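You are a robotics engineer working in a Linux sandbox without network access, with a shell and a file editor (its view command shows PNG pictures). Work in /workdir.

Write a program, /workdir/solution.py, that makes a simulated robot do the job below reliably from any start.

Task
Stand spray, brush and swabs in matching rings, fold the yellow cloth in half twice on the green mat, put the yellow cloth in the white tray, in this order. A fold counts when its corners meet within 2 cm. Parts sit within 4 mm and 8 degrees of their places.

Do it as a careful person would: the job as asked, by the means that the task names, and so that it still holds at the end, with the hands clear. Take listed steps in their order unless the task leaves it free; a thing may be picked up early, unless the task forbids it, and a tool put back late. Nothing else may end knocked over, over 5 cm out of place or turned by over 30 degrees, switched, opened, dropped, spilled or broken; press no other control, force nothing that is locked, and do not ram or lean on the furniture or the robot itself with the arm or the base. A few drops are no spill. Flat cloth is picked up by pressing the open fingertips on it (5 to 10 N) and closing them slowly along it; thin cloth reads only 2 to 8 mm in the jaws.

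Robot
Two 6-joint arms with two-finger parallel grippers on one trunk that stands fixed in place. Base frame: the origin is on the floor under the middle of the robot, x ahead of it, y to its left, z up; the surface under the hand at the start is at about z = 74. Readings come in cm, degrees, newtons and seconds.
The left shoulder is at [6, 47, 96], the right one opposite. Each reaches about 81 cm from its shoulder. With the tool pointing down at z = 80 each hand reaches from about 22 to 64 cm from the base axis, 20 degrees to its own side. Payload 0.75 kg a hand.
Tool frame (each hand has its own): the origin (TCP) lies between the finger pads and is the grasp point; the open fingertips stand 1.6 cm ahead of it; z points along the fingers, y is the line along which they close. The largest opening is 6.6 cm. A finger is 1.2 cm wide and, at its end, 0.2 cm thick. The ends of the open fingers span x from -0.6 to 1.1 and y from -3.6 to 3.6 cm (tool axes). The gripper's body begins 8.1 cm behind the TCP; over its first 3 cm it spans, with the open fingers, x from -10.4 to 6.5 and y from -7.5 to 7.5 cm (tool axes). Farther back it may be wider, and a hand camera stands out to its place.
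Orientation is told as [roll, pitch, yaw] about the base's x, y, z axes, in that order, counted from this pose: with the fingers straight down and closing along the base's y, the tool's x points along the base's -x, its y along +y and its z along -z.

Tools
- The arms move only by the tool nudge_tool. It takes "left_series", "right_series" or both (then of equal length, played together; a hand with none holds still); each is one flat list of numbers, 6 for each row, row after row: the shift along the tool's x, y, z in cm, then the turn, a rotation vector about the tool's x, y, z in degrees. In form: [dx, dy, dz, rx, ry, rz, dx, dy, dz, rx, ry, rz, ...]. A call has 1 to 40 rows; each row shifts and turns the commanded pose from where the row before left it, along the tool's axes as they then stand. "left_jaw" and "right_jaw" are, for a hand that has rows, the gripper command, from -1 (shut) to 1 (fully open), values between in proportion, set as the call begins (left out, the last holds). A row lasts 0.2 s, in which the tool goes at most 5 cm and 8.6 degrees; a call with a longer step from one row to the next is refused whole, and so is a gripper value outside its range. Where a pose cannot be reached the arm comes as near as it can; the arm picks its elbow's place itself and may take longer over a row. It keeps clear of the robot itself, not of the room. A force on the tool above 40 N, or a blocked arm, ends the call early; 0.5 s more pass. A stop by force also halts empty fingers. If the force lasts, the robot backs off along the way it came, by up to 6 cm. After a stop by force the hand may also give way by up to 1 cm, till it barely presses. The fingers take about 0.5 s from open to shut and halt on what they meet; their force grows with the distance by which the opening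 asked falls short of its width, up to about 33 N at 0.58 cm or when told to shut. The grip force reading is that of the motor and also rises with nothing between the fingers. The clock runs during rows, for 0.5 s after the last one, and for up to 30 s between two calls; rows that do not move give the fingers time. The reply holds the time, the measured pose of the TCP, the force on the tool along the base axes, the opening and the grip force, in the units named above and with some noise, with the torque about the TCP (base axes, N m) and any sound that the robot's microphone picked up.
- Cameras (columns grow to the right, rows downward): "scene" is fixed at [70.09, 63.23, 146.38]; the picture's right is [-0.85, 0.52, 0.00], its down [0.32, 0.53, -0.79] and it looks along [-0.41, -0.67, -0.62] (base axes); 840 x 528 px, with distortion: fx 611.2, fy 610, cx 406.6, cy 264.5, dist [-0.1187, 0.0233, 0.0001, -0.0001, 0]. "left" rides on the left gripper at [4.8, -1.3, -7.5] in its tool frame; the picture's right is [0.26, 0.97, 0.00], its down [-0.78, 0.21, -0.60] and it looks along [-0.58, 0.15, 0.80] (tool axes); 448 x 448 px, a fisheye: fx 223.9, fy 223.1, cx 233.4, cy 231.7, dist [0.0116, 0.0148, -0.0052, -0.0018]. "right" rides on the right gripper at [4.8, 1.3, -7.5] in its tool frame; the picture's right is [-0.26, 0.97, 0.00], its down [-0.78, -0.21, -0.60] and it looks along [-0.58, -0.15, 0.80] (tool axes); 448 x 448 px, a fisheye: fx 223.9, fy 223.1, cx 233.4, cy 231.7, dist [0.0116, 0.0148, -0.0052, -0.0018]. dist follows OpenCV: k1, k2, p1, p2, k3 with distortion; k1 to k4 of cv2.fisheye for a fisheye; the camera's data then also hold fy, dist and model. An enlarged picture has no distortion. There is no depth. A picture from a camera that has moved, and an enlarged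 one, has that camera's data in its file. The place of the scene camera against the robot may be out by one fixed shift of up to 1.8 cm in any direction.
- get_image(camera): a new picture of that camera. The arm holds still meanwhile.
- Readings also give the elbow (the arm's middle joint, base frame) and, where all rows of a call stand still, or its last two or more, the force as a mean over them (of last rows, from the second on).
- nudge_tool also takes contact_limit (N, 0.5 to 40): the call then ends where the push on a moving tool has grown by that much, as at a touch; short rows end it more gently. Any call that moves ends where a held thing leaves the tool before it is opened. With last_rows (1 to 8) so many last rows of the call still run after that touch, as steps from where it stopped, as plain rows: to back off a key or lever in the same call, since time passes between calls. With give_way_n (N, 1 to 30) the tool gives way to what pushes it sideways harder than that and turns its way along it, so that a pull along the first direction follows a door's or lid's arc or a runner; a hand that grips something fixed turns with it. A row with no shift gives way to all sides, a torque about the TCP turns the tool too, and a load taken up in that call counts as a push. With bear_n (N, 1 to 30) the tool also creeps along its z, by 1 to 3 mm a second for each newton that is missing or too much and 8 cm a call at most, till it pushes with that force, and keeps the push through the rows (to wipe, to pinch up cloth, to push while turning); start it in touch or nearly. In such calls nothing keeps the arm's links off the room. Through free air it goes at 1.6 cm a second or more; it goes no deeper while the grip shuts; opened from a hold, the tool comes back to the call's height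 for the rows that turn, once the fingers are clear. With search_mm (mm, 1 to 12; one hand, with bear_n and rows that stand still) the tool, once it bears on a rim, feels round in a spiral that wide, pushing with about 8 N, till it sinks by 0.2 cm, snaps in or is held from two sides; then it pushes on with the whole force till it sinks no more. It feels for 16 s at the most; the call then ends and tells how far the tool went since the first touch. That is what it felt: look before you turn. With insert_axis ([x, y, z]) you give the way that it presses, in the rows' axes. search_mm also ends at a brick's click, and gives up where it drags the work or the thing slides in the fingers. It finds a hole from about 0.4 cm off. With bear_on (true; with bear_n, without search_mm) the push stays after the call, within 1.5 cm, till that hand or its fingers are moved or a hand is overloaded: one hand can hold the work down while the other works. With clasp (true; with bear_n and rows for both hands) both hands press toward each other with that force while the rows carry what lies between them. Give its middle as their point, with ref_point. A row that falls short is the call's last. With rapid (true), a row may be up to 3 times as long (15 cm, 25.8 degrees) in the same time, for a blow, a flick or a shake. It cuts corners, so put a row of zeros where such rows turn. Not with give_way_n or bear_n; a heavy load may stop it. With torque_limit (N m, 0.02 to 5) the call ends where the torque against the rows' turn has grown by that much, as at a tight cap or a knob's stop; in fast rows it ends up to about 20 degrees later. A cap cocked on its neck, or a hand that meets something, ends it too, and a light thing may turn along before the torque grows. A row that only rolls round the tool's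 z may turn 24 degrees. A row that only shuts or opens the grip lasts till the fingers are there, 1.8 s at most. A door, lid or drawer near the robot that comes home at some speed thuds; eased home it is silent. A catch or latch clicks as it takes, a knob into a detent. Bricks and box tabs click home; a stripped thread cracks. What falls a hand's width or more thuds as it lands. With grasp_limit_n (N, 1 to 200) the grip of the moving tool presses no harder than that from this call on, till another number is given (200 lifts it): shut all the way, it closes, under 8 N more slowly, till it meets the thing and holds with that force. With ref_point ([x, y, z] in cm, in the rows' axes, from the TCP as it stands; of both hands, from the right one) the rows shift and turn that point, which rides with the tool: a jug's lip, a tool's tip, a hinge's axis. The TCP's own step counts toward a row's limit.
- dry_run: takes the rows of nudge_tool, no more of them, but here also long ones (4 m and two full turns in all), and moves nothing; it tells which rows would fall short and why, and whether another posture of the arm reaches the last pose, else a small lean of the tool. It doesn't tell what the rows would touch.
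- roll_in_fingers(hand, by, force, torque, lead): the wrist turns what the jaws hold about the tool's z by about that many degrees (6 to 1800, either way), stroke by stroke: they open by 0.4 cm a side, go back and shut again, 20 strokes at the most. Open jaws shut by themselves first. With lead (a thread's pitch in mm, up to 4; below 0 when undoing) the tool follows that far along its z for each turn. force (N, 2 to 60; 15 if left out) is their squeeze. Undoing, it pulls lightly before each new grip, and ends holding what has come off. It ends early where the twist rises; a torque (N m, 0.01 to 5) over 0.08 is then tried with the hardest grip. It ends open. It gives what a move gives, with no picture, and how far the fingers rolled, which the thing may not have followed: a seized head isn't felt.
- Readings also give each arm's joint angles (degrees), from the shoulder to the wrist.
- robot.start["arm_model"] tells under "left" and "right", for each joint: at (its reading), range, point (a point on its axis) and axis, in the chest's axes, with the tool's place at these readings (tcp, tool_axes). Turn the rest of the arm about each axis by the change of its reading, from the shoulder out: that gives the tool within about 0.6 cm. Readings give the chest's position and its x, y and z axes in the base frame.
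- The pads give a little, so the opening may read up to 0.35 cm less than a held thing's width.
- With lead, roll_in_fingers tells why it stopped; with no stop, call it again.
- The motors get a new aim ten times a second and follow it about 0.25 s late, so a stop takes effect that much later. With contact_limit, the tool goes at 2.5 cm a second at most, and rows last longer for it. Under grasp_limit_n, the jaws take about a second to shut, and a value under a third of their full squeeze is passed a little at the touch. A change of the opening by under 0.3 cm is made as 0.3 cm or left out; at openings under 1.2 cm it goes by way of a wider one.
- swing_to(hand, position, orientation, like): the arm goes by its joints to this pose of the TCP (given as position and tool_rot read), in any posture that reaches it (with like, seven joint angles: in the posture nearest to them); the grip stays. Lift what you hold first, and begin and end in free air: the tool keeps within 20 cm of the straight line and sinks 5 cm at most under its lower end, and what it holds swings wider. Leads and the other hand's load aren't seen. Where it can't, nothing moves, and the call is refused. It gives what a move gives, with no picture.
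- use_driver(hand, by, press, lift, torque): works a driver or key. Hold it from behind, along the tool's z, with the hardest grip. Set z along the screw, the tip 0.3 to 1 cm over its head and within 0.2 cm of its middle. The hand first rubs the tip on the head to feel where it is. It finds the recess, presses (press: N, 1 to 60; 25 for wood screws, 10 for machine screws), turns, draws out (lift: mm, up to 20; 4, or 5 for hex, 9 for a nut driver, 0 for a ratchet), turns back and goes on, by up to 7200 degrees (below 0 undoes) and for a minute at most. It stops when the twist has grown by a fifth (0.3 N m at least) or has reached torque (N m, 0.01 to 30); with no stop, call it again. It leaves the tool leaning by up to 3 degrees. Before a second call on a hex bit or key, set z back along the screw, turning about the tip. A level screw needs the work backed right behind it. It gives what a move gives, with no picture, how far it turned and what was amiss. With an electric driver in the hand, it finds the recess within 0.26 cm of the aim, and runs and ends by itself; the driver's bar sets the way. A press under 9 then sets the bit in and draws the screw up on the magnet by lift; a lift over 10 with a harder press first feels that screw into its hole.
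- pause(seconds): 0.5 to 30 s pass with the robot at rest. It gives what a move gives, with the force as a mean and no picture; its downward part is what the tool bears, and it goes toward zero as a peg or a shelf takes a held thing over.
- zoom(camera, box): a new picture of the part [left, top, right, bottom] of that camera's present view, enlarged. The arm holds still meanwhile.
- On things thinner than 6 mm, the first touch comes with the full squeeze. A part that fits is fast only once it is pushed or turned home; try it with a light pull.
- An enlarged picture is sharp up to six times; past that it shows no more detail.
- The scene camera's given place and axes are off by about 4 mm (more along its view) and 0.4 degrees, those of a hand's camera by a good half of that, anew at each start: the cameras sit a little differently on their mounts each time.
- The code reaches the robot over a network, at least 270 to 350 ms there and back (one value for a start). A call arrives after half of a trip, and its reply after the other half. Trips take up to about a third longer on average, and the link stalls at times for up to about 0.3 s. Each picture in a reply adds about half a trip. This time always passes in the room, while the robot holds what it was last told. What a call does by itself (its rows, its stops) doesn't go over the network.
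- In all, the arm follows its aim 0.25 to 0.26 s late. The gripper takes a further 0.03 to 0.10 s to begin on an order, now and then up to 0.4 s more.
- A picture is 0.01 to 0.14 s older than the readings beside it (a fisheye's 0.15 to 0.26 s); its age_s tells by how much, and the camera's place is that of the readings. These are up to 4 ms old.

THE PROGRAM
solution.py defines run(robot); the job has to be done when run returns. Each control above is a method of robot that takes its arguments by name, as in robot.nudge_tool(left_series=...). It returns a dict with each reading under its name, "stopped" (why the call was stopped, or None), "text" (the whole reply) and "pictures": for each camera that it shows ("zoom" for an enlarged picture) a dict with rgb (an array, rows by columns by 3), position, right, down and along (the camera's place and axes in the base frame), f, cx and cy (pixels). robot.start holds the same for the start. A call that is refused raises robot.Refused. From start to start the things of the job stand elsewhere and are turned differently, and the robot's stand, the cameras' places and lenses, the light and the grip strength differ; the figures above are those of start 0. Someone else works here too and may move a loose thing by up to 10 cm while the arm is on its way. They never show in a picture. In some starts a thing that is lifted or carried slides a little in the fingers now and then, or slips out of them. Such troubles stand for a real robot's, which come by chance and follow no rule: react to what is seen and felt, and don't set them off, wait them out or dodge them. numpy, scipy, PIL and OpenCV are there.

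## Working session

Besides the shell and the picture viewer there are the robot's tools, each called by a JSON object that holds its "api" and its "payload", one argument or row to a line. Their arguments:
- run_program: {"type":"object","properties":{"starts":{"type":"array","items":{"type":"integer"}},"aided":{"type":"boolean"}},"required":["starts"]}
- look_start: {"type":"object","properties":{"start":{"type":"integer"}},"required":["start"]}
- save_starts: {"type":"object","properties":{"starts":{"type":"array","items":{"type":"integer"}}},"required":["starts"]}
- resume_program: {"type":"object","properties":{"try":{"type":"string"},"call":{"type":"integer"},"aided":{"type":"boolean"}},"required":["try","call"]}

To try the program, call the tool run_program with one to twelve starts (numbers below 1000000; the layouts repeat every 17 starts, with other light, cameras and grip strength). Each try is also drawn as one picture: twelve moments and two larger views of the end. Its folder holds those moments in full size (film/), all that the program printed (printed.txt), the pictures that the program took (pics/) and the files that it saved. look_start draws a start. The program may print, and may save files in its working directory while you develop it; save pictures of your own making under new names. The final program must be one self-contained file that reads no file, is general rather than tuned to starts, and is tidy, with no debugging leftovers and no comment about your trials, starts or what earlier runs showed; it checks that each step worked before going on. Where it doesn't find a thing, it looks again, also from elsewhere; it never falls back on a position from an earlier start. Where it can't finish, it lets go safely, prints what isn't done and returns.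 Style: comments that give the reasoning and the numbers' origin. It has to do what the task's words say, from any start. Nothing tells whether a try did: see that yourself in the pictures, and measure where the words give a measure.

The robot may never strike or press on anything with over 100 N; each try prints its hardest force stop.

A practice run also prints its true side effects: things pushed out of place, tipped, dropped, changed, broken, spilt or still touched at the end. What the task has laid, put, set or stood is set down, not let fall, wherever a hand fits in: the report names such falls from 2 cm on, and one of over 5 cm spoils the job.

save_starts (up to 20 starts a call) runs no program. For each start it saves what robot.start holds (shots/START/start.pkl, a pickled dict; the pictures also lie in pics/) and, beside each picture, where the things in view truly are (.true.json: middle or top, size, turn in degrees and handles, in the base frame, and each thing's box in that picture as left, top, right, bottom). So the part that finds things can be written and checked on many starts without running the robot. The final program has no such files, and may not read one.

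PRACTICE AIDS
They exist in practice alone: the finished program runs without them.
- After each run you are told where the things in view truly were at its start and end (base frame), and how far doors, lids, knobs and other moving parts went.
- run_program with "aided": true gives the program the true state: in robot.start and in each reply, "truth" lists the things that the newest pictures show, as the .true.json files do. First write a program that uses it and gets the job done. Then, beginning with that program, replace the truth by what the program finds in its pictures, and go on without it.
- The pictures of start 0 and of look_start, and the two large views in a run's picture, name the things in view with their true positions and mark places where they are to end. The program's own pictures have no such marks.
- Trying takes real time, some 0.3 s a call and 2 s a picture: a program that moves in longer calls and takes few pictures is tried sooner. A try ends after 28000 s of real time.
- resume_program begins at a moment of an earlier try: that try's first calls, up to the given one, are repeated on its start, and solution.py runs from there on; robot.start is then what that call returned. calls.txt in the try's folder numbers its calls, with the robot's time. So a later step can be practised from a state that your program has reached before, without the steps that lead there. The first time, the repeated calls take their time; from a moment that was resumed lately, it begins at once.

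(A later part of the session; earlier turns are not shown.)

{"api": "run_program", "payload": {
  "starts": [0,24,38,64,70,100,105,128,141,153,177,191],
  "aided": true
}}

```text
start 0: the program ran to its end; ended at 111 s after 70 calls; force stops 0; side effects: none; picture: runs/019_start0/film.png
truly, at the start (base frame, cm): screen spray middle [61.4, -45.0, 79.6], turned 40.0 degrees; dust brush middle [69.0, -16.5, 78.2], turned 88.0 degrees; swab tube middle [67.9, -31.0, 78.0], turned -88.0 degrees; yellow cloth middle [46.0, 7.0, 74.3], its own corners [[27.6, 22.0, 74.3], [31.1, -10.2, 74.3], [63.3, -7.4, 74.3], [59.8, 24.8, 74.3]], 100% lying open; green mat top [47.3, 8.0, 74.2], turned 90.0 degrees; white tray top [39.1, -25.0, 74.4], turned 90.0 degrees; battery cell middle [34.8, -43.0, 75.5], turned -90.0 degrees; battery cell middle [38.8, -43.0, 75.5], turned 90.0 degrees; white tray middle [41.8, -25.0, 75.7], turned -90.0 degrees; battery cell middle [42.8, -43.0, 75.5], turned 90.0 degrees; battery cell middle [46.8, -43.0, 75.5], turned -90.0 degrees; cell rest middle [44.8, -43.0, 74.5], turned -90.0 degrees; battery cell middle [50.8, -43.0, 75.5], turned -90.0 degrees; battery cell middle [54.8, -43.0, 75.5], turned 90.0 degrees; lower battery shell middle [44.8, -64.0, 74.6], turned -90.0 degrees
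truly, at the end (base frame, cm): screen spray middle [61.4, -45.0, 79.6], turned 40.0 degrees; dust brush middle [69.0, -16.5, 78.2], turned 88.0 degrees; swab tube middle [67.9, -31.0, 78.0], turned -88.0 degrees; yellow cloth middle [39.1, -1.8, 75.6], its own corners [[39.3, 8.5, 74.3], [33.3, -7.7, 75.0], [44.8, -3.9, 76.2], [52.2, 2.3, 74.3]], 25% lying open; green mat top [47.3, 8.0, 74.2], turned 90.0 degrees; white tray top [39.1, -25.0, 74.4], turned 90.0 degrees; white tray middle [41.8, -25.0, 75.7], turned -90.0 degrees; battery cell middle [34.8, -43.0, 75.5], turned -90.0 degrees; battery cell middle [38.8, -43.0, 75.5], turned 90.0 degrees; battery cell middle [42.8, -43.0, 75.5], turned 90.0 degrees; port board middle [48.8, 58.8, 75.6], turned -90.0 degrees; battery cell middle [46.8, -43.0, 75.5], turned -90.0 degrees; cell rest middle [44.8, -43.0, 74.5], turned -90.0 degrees; battery cell middle [50.8, -43.0, 75.5], turned -90.0 degrees; battery cell middle [54.8, -43.0, 75.5], turned 90.0 degrees

start 24: the program ran to its end; ended at 112 s after 72 calls; force stops 0; side effects: none; picture: runs/019_start24/film.png
truly, at the start (base frame, cm): screen spray middle [67.1, -28.9, 79.6], turned -89.0 degrees; dust brush middle [61.1, -39.8, 78.2], turned 88.0 degrees; swab tube middle [60.5, -25.8, 78.0], turned -92.0 degrees; yellow cloth middle [49.2, 7.8, 74.3], its own corners [[32.6, 24.6, 74.3], [32.7, -7.7, 74.3], [65.0, -8.3, 74.3], [64.9, 24.0, 74.3]], 100% lying open; green mat top [47.3, 8.0, 74.2], turned 90.0 degrees; white tray top [39.1, -25.0, 74.4], turned 90.0 degrees; minus contact middle [35.6, -83.1, 75.5], turned -90.0 degrees; bridge contact middle [42.2, -83.1, 75.5], turned -90.0 degrees; contact rest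 middle [44.8, -85.5, 74.5], turned -90.0 degrees; lower battery shell middle [44.8, -64.0, 74.6], turned -90.0 degrees; white tray middle [41.8, -25.0, 75.7], turned -90.0 degrees; upper battery shell middle [56.3, -64.0, 74.7], turned -90.0 degrees; battery cell middle [34.8, -43.0, 75.5], turned -90.0 degrees; battery cell middle [38.8, -43.0, 75.5], turned 90.0 degrees
truly, at the end (base frame, cm): screen spray middle [67.1, -28.9, 79.6], turned -89.0 degrees; dust brush middle [61.1, -39.8, 78.2], turned 88.0 degrees; swab tube middle [60.5, -25.8, 78.0], turned -92.0 degrees; yellow cloth middle [39.4, 5.1, 75.6], its own corners [[32.2, 8.4, 74.6], [36.5, 5.5, 74.4], [36.9, -7.9, 74.3], [30.3, 19.8, 74.3]], 27% lying open; green mat top [47.3, 8.0, 74.2], turned 90.0 degrees; white tray top [39.1, -25.0, 74.4], turned 90.0 degrees; white tray middle [41.8, -25.0, 75.7], turned -90.0 degrees; battery cell middle [34.8, -43.0, 75.5], turned -90.0 degrees; battery cell middle [38.8, -43.0, 75.5], turned 90.0 degrees; battery cell middle [42.8, -43.0, 75.5], turned 90.0 degrees; port board middle [48.8, 58.8, 75.6], turned -90.0 degrees; battery cell middle [46.8, -43.0, 75.5], turned -90.0 degrees; cell rest middle [44.8, -43.0, 74.5], turned -90.0 degrees; battery cell middle [50.8, -43.0, 75.5], turned -90.0 degrees; loudspeaker middle [54.7, 58.8, 75.7], turned -90.0 degrees

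start 38: the program ran to its end; ended at 103 s after 68 calls; force stops 0; side effects: polish cloth is still touched; picture: runs/019_start38/film.png
truly, at the start (base frame, cm): screen spray middle [63.7, -40.5, 79.6], turned -136.0 degrees; dust brush middle [59.7, -25.6, 78.2], turned -145.0 degrees; swab tube middle [68.8, -22.5, 78.0], turned -136.0 degrees; yellow cloth middle [47.5, 6.2, 74.3], its own corners [[29.7, 21.9, 74.3], [32.0, -10.4, 74.3], [64.2, -8.8, 74.3], [62.0, 23.4, 74.3]], 100% lying open; green mat top [47.3, 3.0, 74.2], turned 90.0 degrees; white tray top [39.1, -30.0, 74.4], turned 90.0 degrees; minus contact middle [35.6, -88.1, 75.5], turned -90.0 degrees; bridge contact middle [42.2, -88.1, 75.5], turned -90.0 degrees; lower battery shell middle [44.8, -69.0, 74.6], turned -90.0 degrees; contact rest middle [44.8, -90.5, 74.5], turned -90.0 degrees; battery cell middle [34.8, -48.0, 75.5], turned -90.0 degrees; upper battery shell middle [56.3, -69.0, 74.7], turned -90.0 degrees; battery cell middle [38.8, -48.0, 75.5], turned 90.0 degrees; battery cell middle [42.8, -48.0, 75.5], turned 90.0 degrees; cell rest middle [44.8, -48.0, 74.5], turned -90.0 degrees
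truly, at the end (base frame, cm): screen spray middle [63.7, -40.5, 79.6], turned -136.0 degrees; dust brush middle [59.7, -25.6, 78.2], turned -145.0 degrees; swab tube middle [68.8, -22.5, 78.0], turned -136.0 degrees; yellow cloth middle [35.1, -11.9, 86.8], its own corners [[28.6, -6.7, 79.3], [30.4, -18.3, 84.4], [38.5, -11.4, 74.3], [32.6, -12.7, 77.7]], 13% lying open; green mat top [47.3, 3.0, 74.2], turned 90.0 degrees; white tray top [39.1, -30.0, 74.4], turned 90.0 degrees; white tray middle [41.8, -30.0, 75.7], turned -90.0 degrees; battery cell middle [34.8, -48.0, 75.5], turned -90.0 degrees; battery cell middle [38.8, -48.0, 75.5], turned 90.0 degrees; battery cell middle [42.8, -48.0, 75.5], turned 90.0 degrees; port board middle [48.8, 53.8, 75.6], turned -90.0 degrees; battery cell middle [46.8, -48.0, 75.5], turned -90.0 degrees; cell rest middle [44.8, -48.0, 74.5], turned -90.0 degrees; battery cell middle [50.8, -48.0, 75.5], turned -90.0 degrees; loudspeaker middle [54.7, 53.8, 75.7], turned -90.0 degrees; battery cell middle [54.8, -48.0, 75.5], turned 90.0 degrees

start 64: the program ran to its end; ended at 117 s after 69 calls; force stops 0; side effects: none; picture: runs/019_start64/film.png
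truly, at the start (base frame, cm): screen spray middle [66.5, -18.6, 79.6], turned 165.0 degrees; dust brush middle [65.7, -30.4, 78.2], turned -76.0 degrees; swab tube middle [60.9, -41.2, 78.0], turned 7.0 degrees; yellow cloth middle [45.7, 5.7, 74.3], its own corners [[27.6, 21.0, 74.3], [30.5, -11.2, 74.3], [62.7, -9.0, 74.3], [59.8, 23.2, 74.3]], 100% lying open; green mat top [47.3, 8.0, 74.2], turned 90.0 degrees; white tray top [39.1, -25.0, 74.4], turned 90.0 degrees; white tray middle [41.8, -25.0, 75.7], turned -90.0 degrees; battery cell middle [38.8, -43.0, 75.5], turned 90.0 degrees; battery cell middle [34.8, -43.0, 75.5], turned -90.0 degrees; battery cell middle [42.8, -43.0, 75.5], turned 90.0 degrees; battery cell middle [46.8, -43.0, 75.5], turned -90.0 degrees; cell rest middle [44.8, -43.0, 74.5], turned -90.0 degrees; battery cell middle [50.8, -43.0, 75.5], turned -90.0 degrees; battery cell middle [54.8, -43.0, 75.5], turned 90.0 degrees
truly, at the end (base frame, cm): screen spray middle [66.5, -18.6, 79.6], turned 165.0 degrees; dust brush middle [65.7, -30.4, 78.2], turned -76.0 degrees; swab tube middle [60.9, -41.2, 78.0], turned 7.0 degrees; yellow cloth middle [39.3, 5.0, 75.4], its own corners [[33.2, 9.1, 74.6], [35.6, 3.9, 74.4], [34.3, -8.4, 74.3], [35.6, 23.3, 74.9]], 30% lying open; green mat top [47.3, 8.0, 74.2], turned 90.0 degrees; white tray top [39.1, -25.0, 74.4], turned 90.0 degrees; white tray middle [41.8, -25.0, 75.7], turned -90.0 degrees; battery cell middle [34.8, -43.0, 75.5], turned -90.0 degrees; battery cell middle [38.8, -43.0, 75.5], turned 90.0 degrees; battery cell middle [42.8, -43.0, 75.5], turned 90.0 degrees; battery cell middle [46.8, -43.0, 75.5], turned -90.0 degrees; cell rest middle [44.8, -43.0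, 74.5], turned -90.0 degrees; port board middle [48.8, 58.8, 75.6], turned -90.0 degrees; battery cell middle [50.8, -43.0, 75.5], turned -90.0 degrees; loudspeaker middle [54.7, 58.8, 75.7], turned -90.0 degrees; battery cell middle [54.8, -43.0, 75.5], turned 90.0 degrees

start 70: the program ran to its end; ended at 111 s after 67 calls; force stops 0; side effects: polish cloth is still touched; picture: runs/019_start70/film.png
truly, at the start (base frame, cm): screen spray middle [71.4, -23.9, 79.6], turned 0.0 degrees; dust brush middle [58.7, -35.9, 78.2], turned -178.0 degrees; swab tube middle [58.8, -26.3, 78.0], turned -145.0 degrees; yellow cloth middle [50.5, -1.5, 74.3], its own corners [[31.9, 13.1, 74.3], [35.9, -18.9, 74.3], [68.0, -15.5, 74.3], [64.0, 16.5, 74.3]], 100% lying open; green mat top [47.3, -2.0, 74.2], turned 90.0 degrees; white tray top [39.1, -35.0, 74.4], turned 90.0 degrees; white tray middle [41.8, -35.0, 75.7], turned -90.0 degrees; battery cell middle [42.8, -53.0, 75.5], turned 90.0 degrees; battery cell middle [46.8, -53.0, 75.5], turned -90.0 degrees; battery cell middle [38.8, -53.0, 75.5], turned 90.0 degrees; battery cell middle [50.8, -53.0, 75.5], turned -90.0 degrees; battery cell middle [34.8, -53.0, 75.5], turned -90.0 degrees; cell rest middle [44.8, -53.0, 74.5], turned -90.0 degrees; battery cell middle [54.8, -53.0, 75.5], turned 90.0 degrees
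truly, at the end (base frame, cm): screen spray middle [71.4, -23.9, 79.6], turned 0.0 degrees; dust brush middle [58.7, -35.9, 78.2], turned -178.0 degrees; swab tube middle [58.8, -26.3, 78.0], turned -145.0 degrees; yellow cloth middle [34.7, -17.1, 83.2], its own corners [[37.3, -13.0, 74.3], [28.8, -17.8, 74.3], [42.5, -19.8, 74.3], [41.7, -11.1, 74.3]], 16% lying open; green mat top [47.3, -2.0, 74.2], turned 90.0 degrees; white tray top [39.1, -35.0, 74.4], turned 90.0 degrees; white tray middle [41.8, -35.0, 75.7], turned -90.0 degrees; battery cell middle [34.8, -53.0, 75.5], turned -90.0 degrees; battery cell middle [38.8, -53.0, 75.5], turned 90.0 degrees; battery cell middle [42.8, -53.0, 75.5], turned 90.0 degrees; battery cell middle [46.8, -53.0, 75.5], turned -90.0 degrees; cell rest middle [44.8, -53.0, 74.5], turned -90.0 degrees; port board middle [48.8, 48.8, 75.6], turned -90.0 degrees; battery cell middle [50.8, -53.0, 75.5], turned -90.0 degrees; battery cell middle [54.8, -53.0, 75.5], turned 90.0 degrees

start 100: the program ran to its end; ended at 101 s after 69 calls; force stops 0; side effects: none; picture: runs/019_start100/film.png
truly, at the start (base frame, cm): screen spray middle [65.6, -42.1, 79.6], turned 99.0 degrees; dust brush middle [62.4, -29.7, 78.2], turned -149.0 degrees; swab tube middle [59.4, -42.3, 78.0], turned 51.0 degrees; yellow cloth middle [46.4, 0.3, 74.3], its own corners [[29.2, 16.6, 74.3], [30.3, -15.7, 74.3], [62.6, -15.3, 74.3], [61.5, 17.0, 74.3]], 100% lying open; green mat top [47.3, -2.0, 74.2], turned 90.0 degrees; white tray top [39.1, -35.0, 74.4], turned 90.0 degrees; battery cell middle [34.8, -53.0, 75.5], turned -90.0 degrees; battery cell middle [38.8, -53.0, 75.5], turned 90.0 degrees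; white tray middle [41.8, -35.0, 75.7], turned -90.0 degrees; battery cell middle [42.8, -53.0, 75.5], turned 90.0 degrees; battery cell middle [46.8, -53.0, 75.5], turned -90.0 degrees; cell rest middle [44.8, -53.0, 74.5], turned -90.0 degrees; battery cell middle [50.8, -53.0, 75.5], turned -90.0 degrees; battery cell middle [54.8, -53.0, 75.5], turned 90.0 degrees
truly, at the end (base frame, cm): screen spray middle [65.6, -42.1, 79.6], turned 99.0 degrees; dust brush middle [62.4, -29.7, 78.2], turned -149.0 degrees; swab tube middle [59.4, -42.3, 78.0], turned 51.0 degrees; yellow cloth middle [39.0, -4.2, 75.5], its own corners [[32.5, -1.5, 74.5], [36.9, -4.2, 74.4], [34.0, -18.0, 74.3], [35.1, 13.7, 75.1]], 27% lying open; green mat top [47.3, -2.0, 74.2], turned 90.0 degrees; white tray top [39.1, -35.0, 74.4], turned 90.0 degrees; white tray middle [41.8, -35.0, 75.7], turned -90.0 degrees; battery cell middle [34.8, -53.0, 75.5], turned -90.0 degrees; battery cell middle [38.8, -53.0, 75.5], turned 90.0 degrees; battery cell middle [42.8, -53.0, 75.5], turned 90.0 degrees; battery cell middle [46.8, -53.0, 75.5], turned -90.0 degrees; cell rest middle [44.8, -53.0, 74.5], turned -90.0 degrees; port board middle [48.8, 48.8, 75.6], turned -90.0 degrees; battery cell middle [50.8, -53.0, 75.5], turned -90.0 degrees; battery cell middle [54.8, -53.0, 75.5], turned 90.0 degrees

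start 105: the program ran to its end; ended at 113 s after 70 calls; force stops 0; side effects: polish cloth is still touched; picture: runs/019_start105/film.png
truly, at the start (base frame, cm): screen spray middle [63.0, -22.0, 79.6], turned 85.0 degrees; dust brush middle [58.3, -20.8, 78.2], turned 3.0 degrees; swab tube middle [67.3, -28.1, 78.0], turned 127.0 degrees; yellow cloth middle [45.0, 7.6, 74.3], its own corners [[26.8, 22.7, 74.3], [30.0, -9.4, 74.3], [62.2, -6.9, 74.3], [58.9, 25.3, 74.3]], 100% lying open; green mat top [47.3, 8.0, 74.2], turned 90.0 degrees; white tray top [39.1, -25.0, 74.4], turned 90.0 degrees; white tray middle [41.8, -25.0, 75.7], turned -90.0 degrees; battery cell middle [42.8, -43.0, 75.5], turned 90.0 degrees; battery cell middle [38.8, -43.0, 75.5], turned 90.0 degrees; battery cell middle [46.8, -43.0, 75.5], turned -90.0 degrees; battery cell middle [34.8, -43.0, 75.5], turned -90.0 degrees; cell rest middle [44.8, -43.0, 74.5], turned -90.0 degrees; battery cell middle [50.8, -43.0, 75.5], turned -90.0 degrees; battery cell middle [54.8, -43.0, 75.5], turned 90.0 degrees
truly, at the end (base frame, cm): screen spray middle [63.0, -22.0, 79.6], turned 85.0 degrees; dust brush middle [58.3, -20.8, 78.2], turned 3.0 degrees; swab tube middle [67.3, -28.1, 78.0], turned 127.0 degrees; yellow cloth middle [39.5, -3.0, 80.4], its own corners [[30.8, -7.5, 84.6], [33.2, -6.9, 77.2], [33.8, -9.7, 74.3], [49.2, 7.2, 74.3]], 18% lying open; green mat top [47.3, 8.0, 74.2], turned 90.0 degrees; white tray top [39.1, -25.0, 74.4], turned 90.0 degrees; white tray middle [41.8, -25.0, 75.7], turned -90.0 degrees; battery cell middle [34.8, -43.0, 75.5], turned -90.0 degrees; battery cell middle [38.8, -43.0, 75.5], turned 90.0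 degrees; battery cell middle [42.8, -43.0, 75.5], turned 90.0 degrees; battery cell middle [46.8, -43.0, 75.5], turned -90.0 degrees; cell rest middle [44.8, -43.0, 74.5], turned -90.0 degrees; port board middle [48.8, 58.8, 75.6], turned -90.0 degrees; battery cell middle [50.8, -43.0, 75.5], turned -90.0 degrees; loudspeaker middle [54.7, 58.8, 75.7], turned -90.0 degrees; battery cell middle [54.8, -43.0, 75.5], turned 90.0 degrees

start 128: the program ran to its end; ended at 106 s after 72 calls; force stops 0; side effects: none; picture: runs/019_start128/film.png
truly, at the start (base frame, cm): screen spray middle [60.0, -22.8, 79.6], turned 149.0 degrees; dust brush middle [60.8, -35.2, 78.2], turned -93.0 degrees; swab tube middle [68.4, -33.7, 78.0], turned -13.0 degrees; yellow cloth middle [45.0, 10.9, 74.3], its own corners [[26.7, 25.9, 74.3], [30.1, -6.2, 74.3], [62.2, -3.5, 74.3], [58.8, 28.6, 74.3]], 100% lying open; green mat top [47.3, 8.0, 74.2], turned 90.0 degrees; white tray top [39.1, -25.0, 74.4], turned 90.0 degrees; battery cell middle [42.8, -43.0, 75.5], turned 90.0 degrees; battery cell middle [38.8, -43.0, 75.5], turned 90.0 degrees; battery cell middle [46.8, -43.0, 75.5], turned -90.0 degrees; battery cell middle [34.8, -43.0, 75.5], turned -90.0 degrees; cell rest middle [44.8, -43.0, 74.5], turned -90.0 degrees; battery cell middle [50.8, -43.0, 75.5], turned -90.0 degrees; battery cell middle [54.8, -43.0, 75.5], turned 90.0 degrees; white tray middle [41.8, -25.0, 75.7], turned -90.0 degrees; lower battery shell middle [44.8, -64.0, 74.6], turned -90.0 degrees; upper battery shell middle [56.3, -64.0, 74.7], turned -90.0 degrees
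truly, at the end (base frame, cm): screen spray middle [60.0, -22.8, 79.6], turned 149.0 degrees; dust brush middle [60.8, -35.2, 78.2], turned -93.0 degrees; swab tube middle [68.4, -33.7, 78.0], turned -13.0 degrees; yellow cloth middle [39.4, 12.7, 75.4], its own corners [[34.0, 25.0, 74.3], [29.9, -4.1, 74.3], [52.2, 11.5, 74.3], [34.3, 21.9, 74.3]], 41% lying open; green mat top [47.3, 8.0, 74.2], turned 90.0 degrees; white tray top [39.1, -25.0, 74.4], turned 90.0 degrees; white tray middle [41.8, -25.0, 75.7], turned -90.0 degrees; port board middle [48.8, 58.8, 75.6], turned -90.0 degrees; loudspeaker middle [54.7, 58.8, 75.7], turned -90.0 degrees; battery cell middle [34.8, -43.0, 75.5], turned -90.0 degrees; battery cell middle [38.8, -43.0, 75.5], turned 90.0 degrees; battery cell middle [42.8, -43.0, 75.5], turned 90.0 degrees

start 141: the program ran to its end; ended at 105 s after 70 calls; force stops 0; side effects: none; picture: runs/019_start141/film.png
truly, at the start (base frame, cm): screen spray middle [72.9, -24.1, 79.6], turned 88.0 degrees; dust brush middle [60.4, -28.3, 78.2], turned -36.0 degrees; swab tube middle [61.7, -41.7, 78.0], turned 133.0 degrees; yellow cloth middle [48.7, -3.0, 74.3], its own corners [[29.2, 10.5, 74.3], [35.2, -21.3, 74.3], [67.0, -16.0, 74.3], [61.1, 15.8, 74.3]], 100% lying open; green mat top [47.3, -2.0, 74.2], turned 90.0 degrees; white tray top [39.1, -35.0, 74.4], turned 90.0 degrees; white tray middle [41.8, -35.0, 75.7], turned -90.0 degrees; battery cell middle [34.8, -53.0, 75.5], turned -90.0 degrees; battery cell middle [38.8, -53.0, 75.5], turned 90.0 degrees; battery cell middle [42.8, -53.0, 75.5], turned 90.0 degrees; battery cell middle [46.8, -53.0, 75.5], turned -90.0 degrees; cell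 rest middle [44.8, -53.0, 74.5], turned -90.0 degrees; battery cell middle [50.8, -53.0, 75.5], turned -90.0 degrees; battery cell middle [54.8, -53.0, 75.5], turned 90.0 degrees
truly, at the end (base frame, cm): screen spray middle [72.9, -24.1, 79.6], turned 88.0 degrees; dust brush middle [60.4, -28.3, 78.2], turned -36.0 degrees; swab tube middle [61.7, -41.7, 78.0], turned 133.0 degrees; yellow cloth middle [46.5, -5.7, 75.5], its own corners [[34.5, -1.7, 74.3], [37.1, -9.4, 74.3], [60.5, -14.0, 74.3], [51.3, 8.5, 74.3]], 33% lying open; green mat top [47.3, -2.0, 74.2], turned 90.0 degrees; white tray top [39.1, -35.0, 74.4], turned 90.0 degrees; white tray middle [41.8, -35.0, 75.7], turned -90.0 degrees; battery cell middle [34.8, -53.0, 75.5], turned -90.0 degrees; battery cell middle [38.8, -53.0, 75.5], turned 90.0 degrees; battery cell middle [42.8, -53.0, 75.5], turned 90.0 degrees; battery cell middle [46.8, -53.0, 75.5], turned -90.0 degrees; cell rest middle [44.8, -53.0, 74.5], turned -90.0 degrees; battery cell middle [50.8, -53.0, 75.5], turned -90.0 degrees; battery cell middle [54.8, -53.0, 75.5], turned 90.0 degrees

start 153: the program ran to its end; ended at 116 s after 69 calls; force stops 0; side effects: none; picture: runs/019_start153/film.png
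truly, at the start (base frame, cm): screen spray middle [61.4, -45.0, 79.6], turned 40.0 degrees; dust brush middle [69.0, -16.5, 78.2], turned 88.0 degrees; swab tube middle [67.9, -31.0, 78.0], turned -88.0 degrees; yellow cloth middle [46.0, 7.0, 74.3], its own corners [[27.6, 22.0, 74.3], [31.1, -10.2, 74.3], [63.3, -7.4, 74.3], [59.8, 24.8, 74.3]], 100% lying open; green mat top [47.3, 8.0, 74.2], turned 90.0 degrees; white tray top [39.1, -25.0, 74.4], turned 90.0 degrees; white tray middle [41.8, -25.0, 75.7], turned -90.0 degrees; battery cell middle [42.8, -43.0, 75.5], turned 90.0 degrees; battery cell middle [38.8, -43.0, 75.5], turned 90.0 degrees; battery cell middle [46.8, -43.0, 75.5], turned -90.0 degrees; battery cell middle [34.8, -43.0, 75.5], turned -90.0 degrees; cell rest middle [44.8, -43.0, 74.5], turned -90.0 degrees; battery cell middle [50.8, -43.0, 75.5], turned -90.0 degrees; battery cell middle [54.8, -43.0, 75.5], turned 90.0 degrees
truly, at the end (base frame, cm): screen spray middle [61.4, -45.0, 79.6], turned 40.0 degrees; dust brush middle [69.0, -16.5, 78.2], turned 88.0 degrees; swab tube middle [67.9, -31.0, 78.0], turned -88.0 degrees; yellow cloth middle [39.1, 5.0, 75.1], its own corners [[32.7, 13.6, 74.6], [31.7, 0.0, 74.3], [34.5, -9.4, 74.3], [33.3, 22.9, 74.4]], 38% lying open; green mat top [47.3, 8.0, 74.2], turned 90.0 degrees; white tray top [39.1, -25.0, 74.4], turned 90.0 degrees; white tray middle [41.8, -25.0, 75.7], turned -90.0 degrees; battery cell middle [34.8, -43.0, 75.5], turned -90.0 degrees; battery cell middle [38.8, -43.0, 75.5], turned 90.0 degrees; battery cell middle [42.8, -43.0, 75.5], turned 90.0 degrees; battery cell middle [46.8, -43.0, 75.5], turned -90.0 degrees; cell rest middle [44.8, -43.0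, 74.5], turned -90.0 degrees; port board middle [48.8, 58.8, 75.6], turned -90.0 degrees; battery cell middle [50.8, -43.0, 75.5], turned -90.0 degrees; battery cell middle [54.8, -43.0, 75.5], turned 90.0 degrees

start 177: the program ran to its end; ended at 100 s after 67 calls; force stops 0; side effects: none; picture: runs/019_start177/film.png
truly, at the start (base frame, cm): screen spray middle [67.1, -28.9, 79.6], turned -89.0 degrees; dust brush middle [61.1, -39.8, 78.2], turned 88.0 degrees; swab tube middle [60.6, -25.8, 78.0], turned -92.0 degrees; yellow cloth middle [49.2, 7.8, 74.3], its own corners [[32.6, 24.6, 74.3], [32.7, -7.7, 74.3], [65.0, -8.3, 74.3], [64.9, 24.0, 74.3]], 100% lying open; green mat top [47.3, 8.0, 74.2], turned 90.0 degrees; white tray top [39.1, -25.0, 74.4], turned 90.0 degrees; white tray middle [41.8, -25.0, 75.7], turned -90.0 degrees; battery cell middle [34.8, -43.0, 75.5], turned -90.0 degrees; battery cell middle [38.8, -43.0, 75.5], turned 90.0 degrees; battery cell middle [42.8, -43.0, 75.5], turned 90.0 degrees; battery cell middle [46.8, -43.0, 75.5], turned -90.0 degrees; cell rest middle [44.8, -43.0, 74.5], turned -90.0 degrees; battery cell middle [50.8, -43.0, 75.5], turned -90.0 degrees; battery cell middle [54.8, -43.0, 75.5], turned 90.0 degrees
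truly, at the end (base frame, cm): screen spray middle [67.1, -28.9, 79.6], turned -89.0 degrees; dust brush middle [61.1, -39.8, 78.2], turned 88.0 degrees; swab tube middle [60.6, -25.8, 78.0], turned -92.0 degrees; yellow cloth middle [49.3, 7.9, 74.3], its own corners [[32.9, 24.6, 74.3], [33.4, -7.7, 74.3], [64.8, -8.3, 74.3], [64.6, 24.1, 74.3]], 100% lying open; green mat top [47.3, 8.0, 74.2], turned 90.0 degrees; white tray top [39.1, -25.0, 74.4], turned 90.0 degrees; white tray middle [41.8, -25.0, 75.7], turned -90.0 degrees; battery cell middle [34.8, -43.0, 75.5], turned -90.0 degrees; battery cell middle [38.8, -43.0, 75.5], turned 90.0 degrees; battery cell middle [42.8, -43.0, 75.5], turned 90.0 degrees; port board middle [48.8, 58.8, 75.6], turned -90.0 degrees; battery cell middle [46.8, -43.0, 75.5], turned -90.0 degrees; cell rest middle [44.8, -43.0, 74.5], turned -90.0 degrees; battery cell middle [50.8, -43.0, 75.5], turned -90.0 degrees

start 191: the program ran to its end; ended at 107 s after 69 calls; force stops 0; side effects: none; picture: runs/019_start191/film.png
truly, at the start (base frame, cm): screen spray middle [63.7, -40.5, 79.6], turned -136.0 degrees; dust brush middle [59.7, -25.6, 78.2], turned -145.0 degrees; swab tube middle [68.8, -22.5, 78.0], turned -136.0 degrees; yellow cloth middle [47.5, 6.2, 74.3], its own corners [[29.7, 21.9, 74.3], [32.0, -10.4, 74.3], [64.2, -8.8, 74.3], [62.0, 23.4, 74.3]], 100% lying open; green mat top [47.3, 3.0, 74.2], turned 90.0 degrees; white tray top [39.1, -30.0, 74.4], turned 90.0 degrees; white tray middle [41.8, -30.0, 75.7], turned -90.0 degrees; battery cell middle [34.8, -48.0, 75.5], turned -90.0 degrees; battery cell middle [38.8, -48.0, 75.5], turned 90.0 degrees; battery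 cell middle [42.8, -48.0, 75.5], turned 90.0 degrees; battery cell middle [46.8, -48.0, 75.5], turned -90.0 degrees; cell rest middle [44.8, -48.0, 74.5], turned -90.0 degrees; battery cell middle [50.8, -48.0, 75.5], turned -90.0 degrees; battery cell middle [54.8, -48.0, 75.5], turned 90.0 degrees
truly, at the end (base frame, cm): screen spray middle [63.7, -40.5, 79.6], turned -136.0 degrees; dust brush middle [59.7, -25.6, 78.2], turned -145.0 degrees; swab tube middle [68.8, -22.5, 78.0], turned -136.0 degrees; yellow cloth middle [39.5, 8.9, 75.0], its own corners [[36.5, 23.6, 74.3], [33.0, -4.3, 74.3], [52.3, 6.0, 74.3], [33.0, 18.2, 74.4]], 38% lying open; green mat top [47.3, 3.0, 74.2], turned 90.0 degrees; white tray top [39.1, -30.0, 74.4], turned 90.0 degrees; white tray middle [41.8, -30.0, 75.7], turned -90.0 degrees; port board middle [48.8, 53.8, 75.6], turned -90.0 degrees; battery cell middle [34.8, -48.0, 75.5], turned -90.0 degrees; battery cell middle [38.8, -48.0, 75.5], turned 90.0 degrees; battery cell middle [42.8, -48.0, 75.5], turned 90.0 degrees; battery cell middle [46.8, -48.0, 75.5], turned -90.0 degrees; cell rest middle [44.8, -48.0, 74.5], turned -90.0 degrees; battery cell middle [50.8, -48.0, 75.5], turned -90.0 degrees
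```

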